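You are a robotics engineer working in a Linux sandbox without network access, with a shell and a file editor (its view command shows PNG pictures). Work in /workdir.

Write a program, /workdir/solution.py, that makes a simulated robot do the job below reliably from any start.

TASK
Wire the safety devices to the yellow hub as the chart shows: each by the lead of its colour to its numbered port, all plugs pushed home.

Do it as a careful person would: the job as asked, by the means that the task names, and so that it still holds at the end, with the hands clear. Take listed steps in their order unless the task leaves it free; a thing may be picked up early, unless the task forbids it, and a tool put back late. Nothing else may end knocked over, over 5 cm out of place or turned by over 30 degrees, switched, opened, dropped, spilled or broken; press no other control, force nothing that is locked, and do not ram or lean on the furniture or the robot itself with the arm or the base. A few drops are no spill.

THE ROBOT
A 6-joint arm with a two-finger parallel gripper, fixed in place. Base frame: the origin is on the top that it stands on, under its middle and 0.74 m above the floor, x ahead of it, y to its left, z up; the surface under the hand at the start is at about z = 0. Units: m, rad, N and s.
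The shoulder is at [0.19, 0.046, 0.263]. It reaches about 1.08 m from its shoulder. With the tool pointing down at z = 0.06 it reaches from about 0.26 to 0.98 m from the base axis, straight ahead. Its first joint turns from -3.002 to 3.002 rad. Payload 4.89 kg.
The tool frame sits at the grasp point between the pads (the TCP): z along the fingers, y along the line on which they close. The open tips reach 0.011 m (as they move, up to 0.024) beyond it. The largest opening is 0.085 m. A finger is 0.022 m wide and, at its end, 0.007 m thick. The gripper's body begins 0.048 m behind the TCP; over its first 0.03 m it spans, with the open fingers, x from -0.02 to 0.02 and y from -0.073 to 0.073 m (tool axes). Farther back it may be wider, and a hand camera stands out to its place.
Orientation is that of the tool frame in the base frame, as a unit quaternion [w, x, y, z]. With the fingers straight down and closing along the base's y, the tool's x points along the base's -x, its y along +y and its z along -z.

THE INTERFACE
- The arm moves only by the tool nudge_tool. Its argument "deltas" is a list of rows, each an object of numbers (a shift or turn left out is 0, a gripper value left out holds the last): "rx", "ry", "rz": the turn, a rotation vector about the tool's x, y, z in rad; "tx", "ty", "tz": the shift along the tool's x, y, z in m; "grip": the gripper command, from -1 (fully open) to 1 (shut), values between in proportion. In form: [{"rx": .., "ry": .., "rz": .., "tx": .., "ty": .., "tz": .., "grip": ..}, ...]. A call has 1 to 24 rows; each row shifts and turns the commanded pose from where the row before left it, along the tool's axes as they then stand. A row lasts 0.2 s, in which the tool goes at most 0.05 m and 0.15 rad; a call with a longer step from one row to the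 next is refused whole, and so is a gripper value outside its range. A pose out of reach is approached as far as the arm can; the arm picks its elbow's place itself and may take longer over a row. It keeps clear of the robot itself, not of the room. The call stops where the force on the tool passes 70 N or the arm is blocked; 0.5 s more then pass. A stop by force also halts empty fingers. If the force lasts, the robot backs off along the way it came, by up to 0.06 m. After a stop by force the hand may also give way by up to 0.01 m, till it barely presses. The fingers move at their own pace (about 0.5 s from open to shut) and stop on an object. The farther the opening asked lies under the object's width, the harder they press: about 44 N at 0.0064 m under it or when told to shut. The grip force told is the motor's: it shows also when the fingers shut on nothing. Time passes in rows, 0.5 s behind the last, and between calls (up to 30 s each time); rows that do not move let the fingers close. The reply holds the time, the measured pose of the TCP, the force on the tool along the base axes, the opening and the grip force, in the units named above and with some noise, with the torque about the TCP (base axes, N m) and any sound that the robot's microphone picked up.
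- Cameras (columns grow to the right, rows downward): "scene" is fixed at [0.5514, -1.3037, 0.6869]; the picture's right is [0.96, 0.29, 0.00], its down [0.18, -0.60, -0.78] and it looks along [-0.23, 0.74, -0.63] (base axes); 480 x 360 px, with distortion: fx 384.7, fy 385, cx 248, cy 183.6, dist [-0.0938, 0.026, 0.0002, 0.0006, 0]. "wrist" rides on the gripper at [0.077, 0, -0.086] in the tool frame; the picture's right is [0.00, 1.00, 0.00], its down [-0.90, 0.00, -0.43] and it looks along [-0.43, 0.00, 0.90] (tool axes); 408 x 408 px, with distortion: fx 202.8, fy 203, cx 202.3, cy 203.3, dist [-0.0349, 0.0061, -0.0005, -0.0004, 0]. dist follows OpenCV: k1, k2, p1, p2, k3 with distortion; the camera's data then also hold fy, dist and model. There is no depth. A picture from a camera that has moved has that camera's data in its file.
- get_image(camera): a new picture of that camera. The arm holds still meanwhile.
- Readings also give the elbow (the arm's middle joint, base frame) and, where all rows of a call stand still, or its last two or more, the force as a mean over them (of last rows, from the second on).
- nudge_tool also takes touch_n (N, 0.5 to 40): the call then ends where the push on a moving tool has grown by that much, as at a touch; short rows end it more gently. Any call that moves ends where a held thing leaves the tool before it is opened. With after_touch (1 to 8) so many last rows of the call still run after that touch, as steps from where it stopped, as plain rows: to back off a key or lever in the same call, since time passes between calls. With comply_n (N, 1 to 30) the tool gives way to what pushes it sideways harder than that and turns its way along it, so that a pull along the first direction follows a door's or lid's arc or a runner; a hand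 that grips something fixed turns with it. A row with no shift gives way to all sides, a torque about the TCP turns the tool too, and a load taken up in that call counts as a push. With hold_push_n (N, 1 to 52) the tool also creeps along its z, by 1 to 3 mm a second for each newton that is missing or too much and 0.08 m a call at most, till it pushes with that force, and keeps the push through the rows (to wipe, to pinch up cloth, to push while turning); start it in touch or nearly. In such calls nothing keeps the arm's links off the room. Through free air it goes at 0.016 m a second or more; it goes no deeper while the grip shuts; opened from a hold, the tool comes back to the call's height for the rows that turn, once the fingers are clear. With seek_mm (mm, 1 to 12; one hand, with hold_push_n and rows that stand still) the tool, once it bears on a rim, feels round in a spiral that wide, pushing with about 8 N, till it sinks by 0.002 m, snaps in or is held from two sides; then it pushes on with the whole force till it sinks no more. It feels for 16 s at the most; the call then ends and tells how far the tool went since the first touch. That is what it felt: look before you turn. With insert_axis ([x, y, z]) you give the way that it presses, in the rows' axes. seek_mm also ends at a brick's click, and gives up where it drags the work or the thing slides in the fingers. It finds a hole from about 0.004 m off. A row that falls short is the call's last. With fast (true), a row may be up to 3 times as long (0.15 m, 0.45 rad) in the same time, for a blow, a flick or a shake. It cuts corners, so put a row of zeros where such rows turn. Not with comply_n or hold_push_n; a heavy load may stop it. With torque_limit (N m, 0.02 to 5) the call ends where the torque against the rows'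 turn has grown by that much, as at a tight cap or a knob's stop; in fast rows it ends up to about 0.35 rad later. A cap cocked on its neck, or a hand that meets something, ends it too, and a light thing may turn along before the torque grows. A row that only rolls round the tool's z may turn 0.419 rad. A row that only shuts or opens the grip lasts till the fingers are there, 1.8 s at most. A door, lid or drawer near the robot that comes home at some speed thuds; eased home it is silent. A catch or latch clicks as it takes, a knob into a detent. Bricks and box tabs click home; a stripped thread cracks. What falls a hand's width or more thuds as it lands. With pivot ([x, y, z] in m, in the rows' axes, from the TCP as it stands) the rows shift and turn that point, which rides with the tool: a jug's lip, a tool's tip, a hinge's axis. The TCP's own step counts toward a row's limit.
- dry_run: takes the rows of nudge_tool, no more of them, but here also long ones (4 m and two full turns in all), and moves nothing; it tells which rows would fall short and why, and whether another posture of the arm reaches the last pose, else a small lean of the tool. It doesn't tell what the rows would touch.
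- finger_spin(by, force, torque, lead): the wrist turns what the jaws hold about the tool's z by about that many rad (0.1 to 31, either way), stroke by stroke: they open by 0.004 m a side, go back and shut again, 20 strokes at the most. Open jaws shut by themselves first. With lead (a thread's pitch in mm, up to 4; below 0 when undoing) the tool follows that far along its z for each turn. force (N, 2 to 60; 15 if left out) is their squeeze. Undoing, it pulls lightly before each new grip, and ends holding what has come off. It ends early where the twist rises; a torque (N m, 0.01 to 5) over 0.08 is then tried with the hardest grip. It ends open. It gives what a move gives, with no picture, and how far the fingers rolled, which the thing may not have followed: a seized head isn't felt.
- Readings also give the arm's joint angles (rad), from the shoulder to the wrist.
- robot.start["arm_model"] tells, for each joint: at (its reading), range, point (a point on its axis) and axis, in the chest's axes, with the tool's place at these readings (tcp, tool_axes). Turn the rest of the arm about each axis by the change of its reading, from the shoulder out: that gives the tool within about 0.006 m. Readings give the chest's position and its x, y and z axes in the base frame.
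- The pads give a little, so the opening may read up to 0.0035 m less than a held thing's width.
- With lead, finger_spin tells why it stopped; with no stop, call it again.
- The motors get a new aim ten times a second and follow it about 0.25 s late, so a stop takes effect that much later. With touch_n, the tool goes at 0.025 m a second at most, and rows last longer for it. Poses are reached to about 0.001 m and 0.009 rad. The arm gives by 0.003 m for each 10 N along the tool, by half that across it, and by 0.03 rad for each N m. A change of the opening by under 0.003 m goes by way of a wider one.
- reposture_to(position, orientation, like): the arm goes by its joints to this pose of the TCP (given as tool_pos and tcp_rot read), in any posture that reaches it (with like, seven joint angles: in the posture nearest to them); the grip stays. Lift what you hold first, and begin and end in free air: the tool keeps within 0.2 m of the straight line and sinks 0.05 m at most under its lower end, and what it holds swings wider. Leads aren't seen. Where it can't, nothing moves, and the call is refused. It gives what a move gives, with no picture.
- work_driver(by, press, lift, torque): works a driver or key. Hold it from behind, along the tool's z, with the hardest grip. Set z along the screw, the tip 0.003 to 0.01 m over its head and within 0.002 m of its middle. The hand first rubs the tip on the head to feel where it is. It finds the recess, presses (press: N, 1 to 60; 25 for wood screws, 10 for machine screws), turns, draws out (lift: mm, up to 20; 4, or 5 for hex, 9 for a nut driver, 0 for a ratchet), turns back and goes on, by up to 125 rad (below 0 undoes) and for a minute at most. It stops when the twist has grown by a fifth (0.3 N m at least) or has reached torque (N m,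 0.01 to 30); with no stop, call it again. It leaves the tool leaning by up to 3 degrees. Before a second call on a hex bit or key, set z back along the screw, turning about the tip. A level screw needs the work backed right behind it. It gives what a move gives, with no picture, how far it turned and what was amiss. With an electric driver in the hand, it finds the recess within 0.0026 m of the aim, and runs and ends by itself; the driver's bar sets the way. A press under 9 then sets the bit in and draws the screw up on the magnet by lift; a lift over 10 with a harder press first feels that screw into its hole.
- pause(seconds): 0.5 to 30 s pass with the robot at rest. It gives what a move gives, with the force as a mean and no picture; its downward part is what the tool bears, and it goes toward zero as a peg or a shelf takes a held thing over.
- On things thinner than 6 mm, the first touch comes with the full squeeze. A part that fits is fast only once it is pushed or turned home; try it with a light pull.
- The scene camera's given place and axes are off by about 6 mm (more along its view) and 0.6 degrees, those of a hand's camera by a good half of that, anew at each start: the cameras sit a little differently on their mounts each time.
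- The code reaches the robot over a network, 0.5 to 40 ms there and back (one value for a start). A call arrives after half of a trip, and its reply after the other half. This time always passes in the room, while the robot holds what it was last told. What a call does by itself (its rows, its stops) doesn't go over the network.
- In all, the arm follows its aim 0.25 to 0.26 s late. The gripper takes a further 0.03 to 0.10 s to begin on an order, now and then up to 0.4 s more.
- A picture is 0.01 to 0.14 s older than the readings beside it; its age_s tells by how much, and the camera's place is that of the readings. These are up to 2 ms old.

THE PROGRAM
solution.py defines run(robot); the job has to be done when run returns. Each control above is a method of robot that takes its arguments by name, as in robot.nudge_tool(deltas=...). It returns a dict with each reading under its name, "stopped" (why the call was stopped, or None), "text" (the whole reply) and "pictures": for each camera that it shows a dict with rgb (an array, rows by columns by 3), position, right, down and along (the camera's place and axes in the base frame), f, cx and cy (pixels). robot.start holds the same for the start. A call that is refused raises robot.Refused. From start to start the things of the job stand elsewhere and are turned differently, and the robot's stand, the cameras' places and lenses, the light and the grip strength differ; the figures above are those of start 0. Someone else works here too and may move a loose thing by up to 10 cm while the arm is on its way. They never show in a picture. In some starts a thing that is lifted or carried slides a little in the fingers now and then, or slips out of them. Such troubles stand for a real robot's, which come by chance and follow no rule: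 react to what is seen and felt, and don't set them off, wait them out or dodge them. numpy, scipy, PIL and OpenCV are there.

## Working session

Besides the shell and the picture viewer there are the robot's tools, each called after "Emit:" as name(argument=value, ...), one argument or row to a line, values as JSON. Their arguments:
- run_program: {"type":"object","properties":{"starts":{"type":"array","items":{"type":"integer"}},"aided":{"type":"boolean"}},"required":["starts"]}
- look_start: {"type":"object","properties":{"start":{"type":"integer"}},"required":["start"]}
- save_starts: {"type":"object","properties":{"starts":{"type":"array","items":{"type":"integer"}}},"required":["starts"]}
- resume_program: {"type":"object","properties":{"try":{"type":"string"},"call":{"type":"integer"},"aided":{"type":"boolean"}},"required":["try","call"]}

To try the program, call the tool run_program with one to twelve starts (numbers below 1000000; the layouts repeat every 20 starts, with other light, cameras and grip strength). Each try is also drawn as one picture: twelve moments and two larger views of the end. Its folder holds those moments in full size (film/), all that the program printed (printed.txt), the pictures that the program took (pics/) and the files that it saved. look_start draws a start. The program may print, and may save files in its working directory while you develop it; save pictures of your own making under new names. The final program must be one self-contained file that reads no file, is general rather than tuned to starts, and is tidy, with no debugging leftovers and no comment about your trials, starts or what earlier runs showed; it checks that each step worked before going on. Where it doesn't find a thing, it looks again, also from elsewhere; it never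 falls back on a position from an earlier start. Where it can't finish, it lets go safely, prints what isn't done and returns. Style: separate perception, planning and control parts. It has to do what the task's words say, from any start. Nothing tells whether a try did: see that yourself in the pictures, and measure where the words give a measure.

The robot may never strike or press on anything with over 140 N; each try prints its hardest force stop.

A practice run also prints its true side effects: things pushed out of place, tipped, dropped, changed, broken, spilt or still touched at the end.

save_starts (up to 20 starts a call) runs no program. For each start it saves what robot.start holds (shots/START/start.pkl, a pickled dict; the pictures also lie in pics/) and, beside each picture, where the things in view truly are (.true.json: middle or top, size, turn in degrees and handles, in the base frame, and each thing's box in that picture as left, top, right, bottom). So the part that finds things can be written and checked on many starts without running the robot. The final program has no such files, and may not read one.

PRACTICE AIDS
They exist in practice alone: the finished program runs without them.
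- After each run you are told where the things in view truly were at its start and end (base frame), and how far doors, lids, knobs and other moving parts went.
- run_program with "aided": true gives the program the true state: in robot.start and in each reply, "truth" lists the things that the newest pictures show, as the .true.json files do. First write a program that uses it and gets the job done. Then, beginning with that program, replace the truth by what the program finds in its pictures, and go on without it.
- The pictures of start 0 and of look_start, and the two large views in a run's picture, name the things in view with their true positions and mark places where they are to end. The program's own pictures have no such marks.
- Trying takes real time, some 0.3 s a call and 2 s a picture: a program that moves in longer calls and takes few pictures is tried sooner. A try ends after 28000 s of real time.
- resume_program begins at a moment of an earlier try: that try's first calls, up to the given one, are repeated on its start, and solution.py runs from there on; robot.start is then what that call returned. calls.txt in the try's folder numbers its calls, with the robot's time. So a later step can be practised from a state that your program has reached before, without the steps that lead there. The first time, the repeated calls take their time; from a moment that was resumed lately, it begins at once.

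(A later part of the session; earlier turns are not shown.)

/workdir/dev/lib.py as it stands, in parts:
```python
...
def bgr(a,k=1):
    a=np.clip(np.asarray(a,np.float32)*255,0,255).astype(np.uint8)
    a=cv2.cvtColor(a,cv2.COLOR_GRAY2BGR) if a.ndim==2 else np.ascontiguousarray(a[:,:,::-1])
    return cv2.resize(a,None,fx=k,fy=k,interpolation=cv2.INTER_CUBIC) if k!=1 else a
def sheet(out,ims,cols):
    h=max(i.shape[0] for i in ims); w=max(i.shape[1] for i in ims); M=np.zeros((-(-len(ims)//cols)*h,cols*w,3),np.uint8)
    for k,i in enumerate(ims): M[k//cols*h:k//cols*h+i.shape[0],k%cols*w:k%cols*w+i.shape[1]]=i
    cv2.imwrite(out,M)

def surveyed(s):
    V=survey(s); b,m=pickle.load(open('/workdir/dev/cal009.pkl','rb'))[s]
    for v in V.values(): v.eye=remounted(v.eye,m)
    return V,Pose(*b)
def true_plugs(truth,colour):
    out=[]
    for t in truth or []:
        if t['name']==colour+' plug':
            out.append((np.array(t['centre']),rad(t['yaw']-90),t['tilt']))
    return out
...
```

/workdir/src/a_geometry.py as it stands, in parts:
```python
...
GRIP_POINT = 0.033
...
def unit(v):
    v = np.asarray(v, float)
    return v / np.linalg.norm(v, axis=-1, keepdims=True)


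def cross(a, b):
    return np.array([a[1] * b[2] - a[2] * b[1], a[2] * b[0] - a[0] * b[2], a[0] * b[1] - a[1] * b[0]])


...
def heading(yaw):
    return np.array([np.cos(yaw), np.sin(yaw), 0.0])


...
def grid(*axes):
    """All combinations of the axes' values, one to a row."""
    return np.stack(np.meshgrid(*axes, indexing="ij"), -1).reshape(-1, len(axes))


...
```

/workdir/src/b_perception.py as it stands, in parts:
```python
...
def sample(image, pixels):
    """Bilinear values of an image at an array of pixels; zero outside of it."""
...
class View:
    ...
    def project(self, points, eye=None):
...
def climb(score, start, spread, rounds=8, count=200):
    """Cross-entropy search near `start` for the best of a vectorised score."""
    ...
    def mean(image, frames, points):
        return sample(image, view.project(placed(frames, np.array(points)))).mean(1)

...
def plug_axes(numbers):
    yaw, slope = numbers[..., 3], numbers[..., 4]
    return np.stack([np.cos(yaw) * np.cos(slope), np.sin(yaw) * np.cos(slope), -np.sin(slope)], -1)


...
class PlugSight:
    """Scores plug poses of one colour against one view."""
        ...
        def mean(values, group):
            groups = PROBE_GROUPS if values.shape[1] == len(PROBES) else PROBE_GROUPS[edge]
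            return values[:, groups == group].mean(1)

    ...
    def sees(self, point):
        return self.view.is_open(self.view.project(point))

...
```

View /workdir/tmp/a.png

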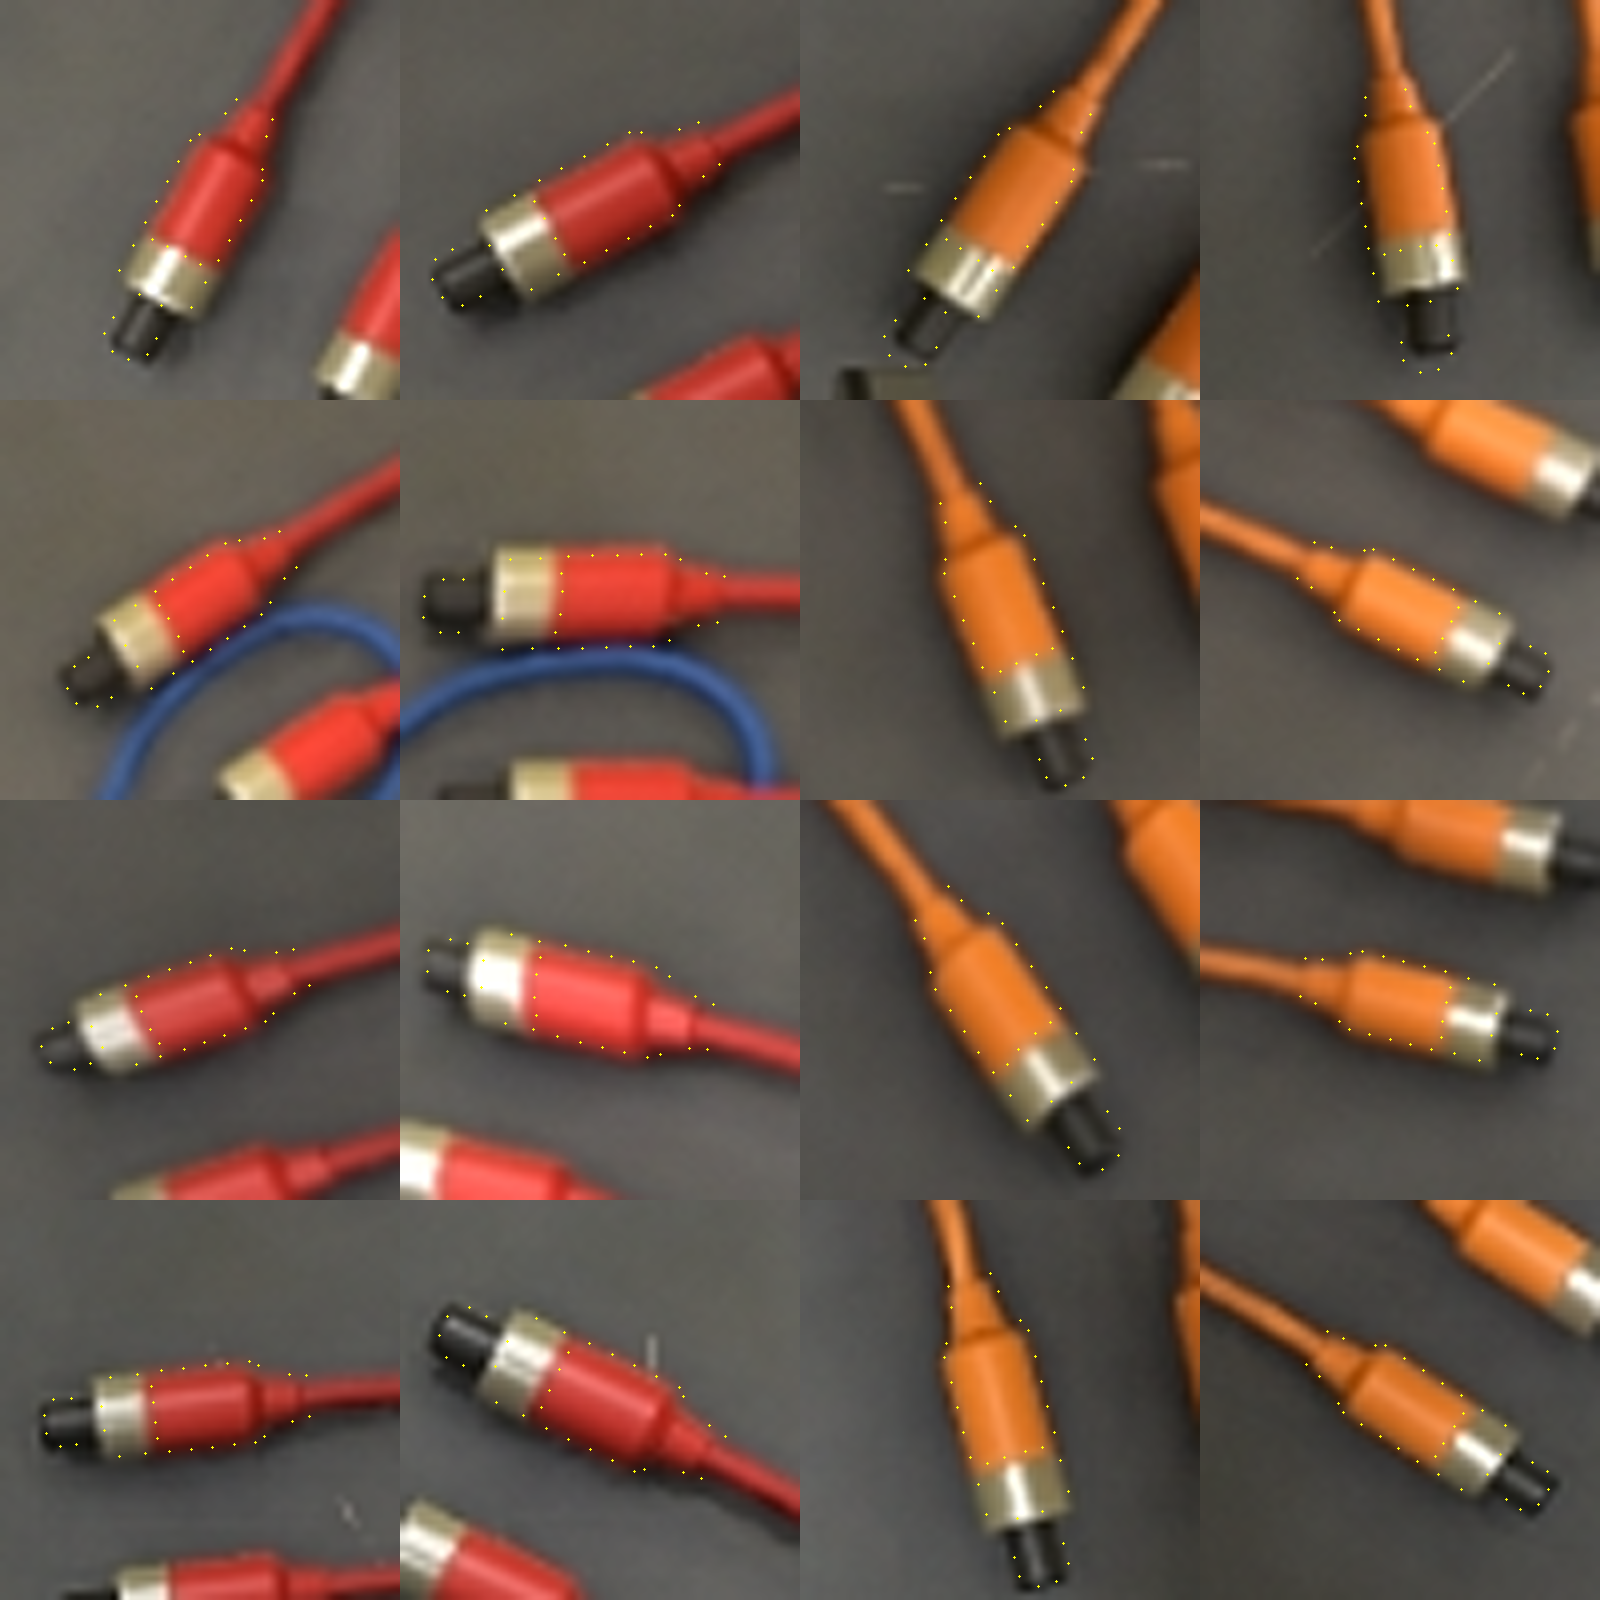

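```bash
cd /workdir; cat > tmp/t.py <<'E'
exec(open('/workdir/dev/lib.py').read())
acc=[];ss=np.arange(-8,70,0.1)*1e-3; aa=np.arange(-14,14,0.1)*1e-3
for s in (0,1,2,3,5,7,8,9,10):
    V,b=surveyed(s)
    for c in ('red','blue','orange','green'):
        for k in (('far','far2') if c in('red','blue','white') else ('near2','near')):
          v=V[k]; S=PlugSight(v,c)
          for x in true_plugs(v.truth,c):
            d=heading(x[1]); n0=np.r_[x[0]-0.006*d,x[1],0]; n0[2]=0.007
            if not S.sees(n0[:3]) or x[0][2]>0.0071 or abs(unit(n0[:3]-v.eye.p)@d)>0.2: continue
            n,q=climb(S.score,n0,[.001,.001,1e-7,.03,1e-7],10,200)
            if q<0.8: continue
            ax=plug_axes(n); ac=unit(np.cross(ax,n[:3]-v.eye.p)); G=grid(aa,ss)
            P=n[:3]+(GRIP_POINT-G[:,1:])*ax+G[:,:1]*ac
            im=sample(v.rgb,v.project(P)).reshape(len(aa),len(ss),3); 
            ch=im.max(2)-im.min(2); acc.append(np.dstack([ch/np.percentile(ch,90),im.mean(2)/np.median(im)]))
print(len(acc)); A=np.mean(acc,0); A=(A+A[::-1])/2
sheet('tmp/a.png',[bgr(A[...,0],2),bgr(A[...,1]/2.5,2)],1)
ch,li=A[...,0],A[...,1]
for s in list(range(20,62,2)): 
    r=ch[:,(s+8)*10]; print(s,round(r[140],2),round((np.clip((r-r[:20].mean())/(r[120:160].mean()-r[:20].mean()),0,1)).sum()*0.05,2),end=' | ')
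print(); print(np.c_[ss[::5]*1000,li[120:160,::5].mean(0),ch[120:160,::5].mean(0)][8:75].round(2).tolist())
print(li[140::5,(5+8)*10].round(2)); print(li[140::5,(17+8)*10].round(2))
E
python3 tmp/t.py
```

```text
65
20 0.29 8.0 | 22 0.54 7.12 | 24 0.89 7.04 | 26 1.07 7.01 | 28 1.12 7.0 | 30 1.12 7.0 | 32 1.13 6.99 | 34 1.13 6.98 | 36 1.13 6.97 | 38 1.13 6.97 | 40 1.13 6.95 | 42 1.12 6.78 | 44 1.09 6.18 | 46 1.05 5.2 | 48 1.07 4.45 | 50 1.1 4.11 | 52 1.09 3.89 | 54 1.02 3.61 | 56 0.93 3.27 | 58 0.88 3.08 | 60 0.87 3.05 | 
[[-4.0, 1.1, 0.05], [-3.5, 1.09, 0.05], [-3.0, 1.09, 0.05], [-2.5, 1.08, 0.05], [-2.0, 1.07, 0.05], [-1.5, 1.06, 0.05], [-1.0, 1.03, 0.05], [-0.5, 0.97, 0.05], [-0.0, 0.89, 0.05], [0.5, 0.8, 0.05], [1.0, 0.73, 0.05], [1.5, 0.7, 0.05], [2.0, 0.71, 0.05], [2.5, 0.74, 0.05], [3.0, 0.77, 0.05], [3.5, 0.79, 0.05], [4.0, 0.8, 0.05], [4.5, 0.81, 0.05], [5.0, 0.81, 0.05], [5.5, 0.8, 0.05], [6.0, 0.8, 0.05], [6.5, 0.8, 0.05], [7.0, 0.79, 0.05], [7.5, 0.79, 0.05], [8.0, 0.78, 0.06], [8.5, 0.77, 0.06], [9.0, 0.77, 0.06], [9.5, 0.78, 0.07], [10.0, 0.83, 0.08], [10.5, 0.93, 0.09], [11.0, 1.1, 0.1], [11.5, 1.33, 0.12], [12.0, 1.63, 0.13], [12.5, 1.91, 0.15], [13.0, 2.16, 0.16], [13.5, 2.37, 0.18], [14.0, 2.5, 0.19], [14.5, 2.56, 0.2], [15.0, 2.57, 0.21], [15.5, 2.56, 0.21], [16.0, 2.54, 0.22], [16.5, 2.53, 0.22], [17.0, 2.52, 0.23], [17.5, 2.52, 0.23], [18.0, 2.52, 0.23], [18.5, 2.52, 0.23], [19.0, 2.52, 0.24], [19.5, 2.5, 0.26], [20.0, 2.46, 0.29], [20.5, 2.4, 0.33], [21.0, 2.3, 0.38], [21.5, 2.17, 0.46], [22.0, 2.02, 0.54], [22.5, 1.89, 0.63], [23.0, 1.78, 0.73], [23.5, 1.69, 0.81], [24.0, 1.64, 0.89], [24.5, 1.61, 0.96], [25.0, 1.6, 1.01], [25.5, 1.59, 1.05], [26.0, 1.59, 1.08], [26.5, 1.59, 1.1], [27.0, 1.59, 1.11], [27.5, 1.59, 1.12], [28.0, 1.59, 1.12], [28.5,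 1.58, 1.12], [29.0, 1.58, 1.12]]
[0.88 0.86 0.81 0.75 0.68 0.62 0.59 0.6  0.65 0.73 0.8  0.85 0.88 0.9  0.91 0.92 0.94 0.96 0.97 0.99 1.01 1.03 1.04 1.05 1.06 1.07 1.07 1.08]
[2.61 2.58 2.54 2.46 2.37 2.26 2.14 2.   1.87 1.75 1.63 1.52 1.43 1.32 1.19 1.06 0.94 0.87 0.85 0.85 0.86 0.88 0.9  0.92 0.94 0.96 0.97 0.99]
```

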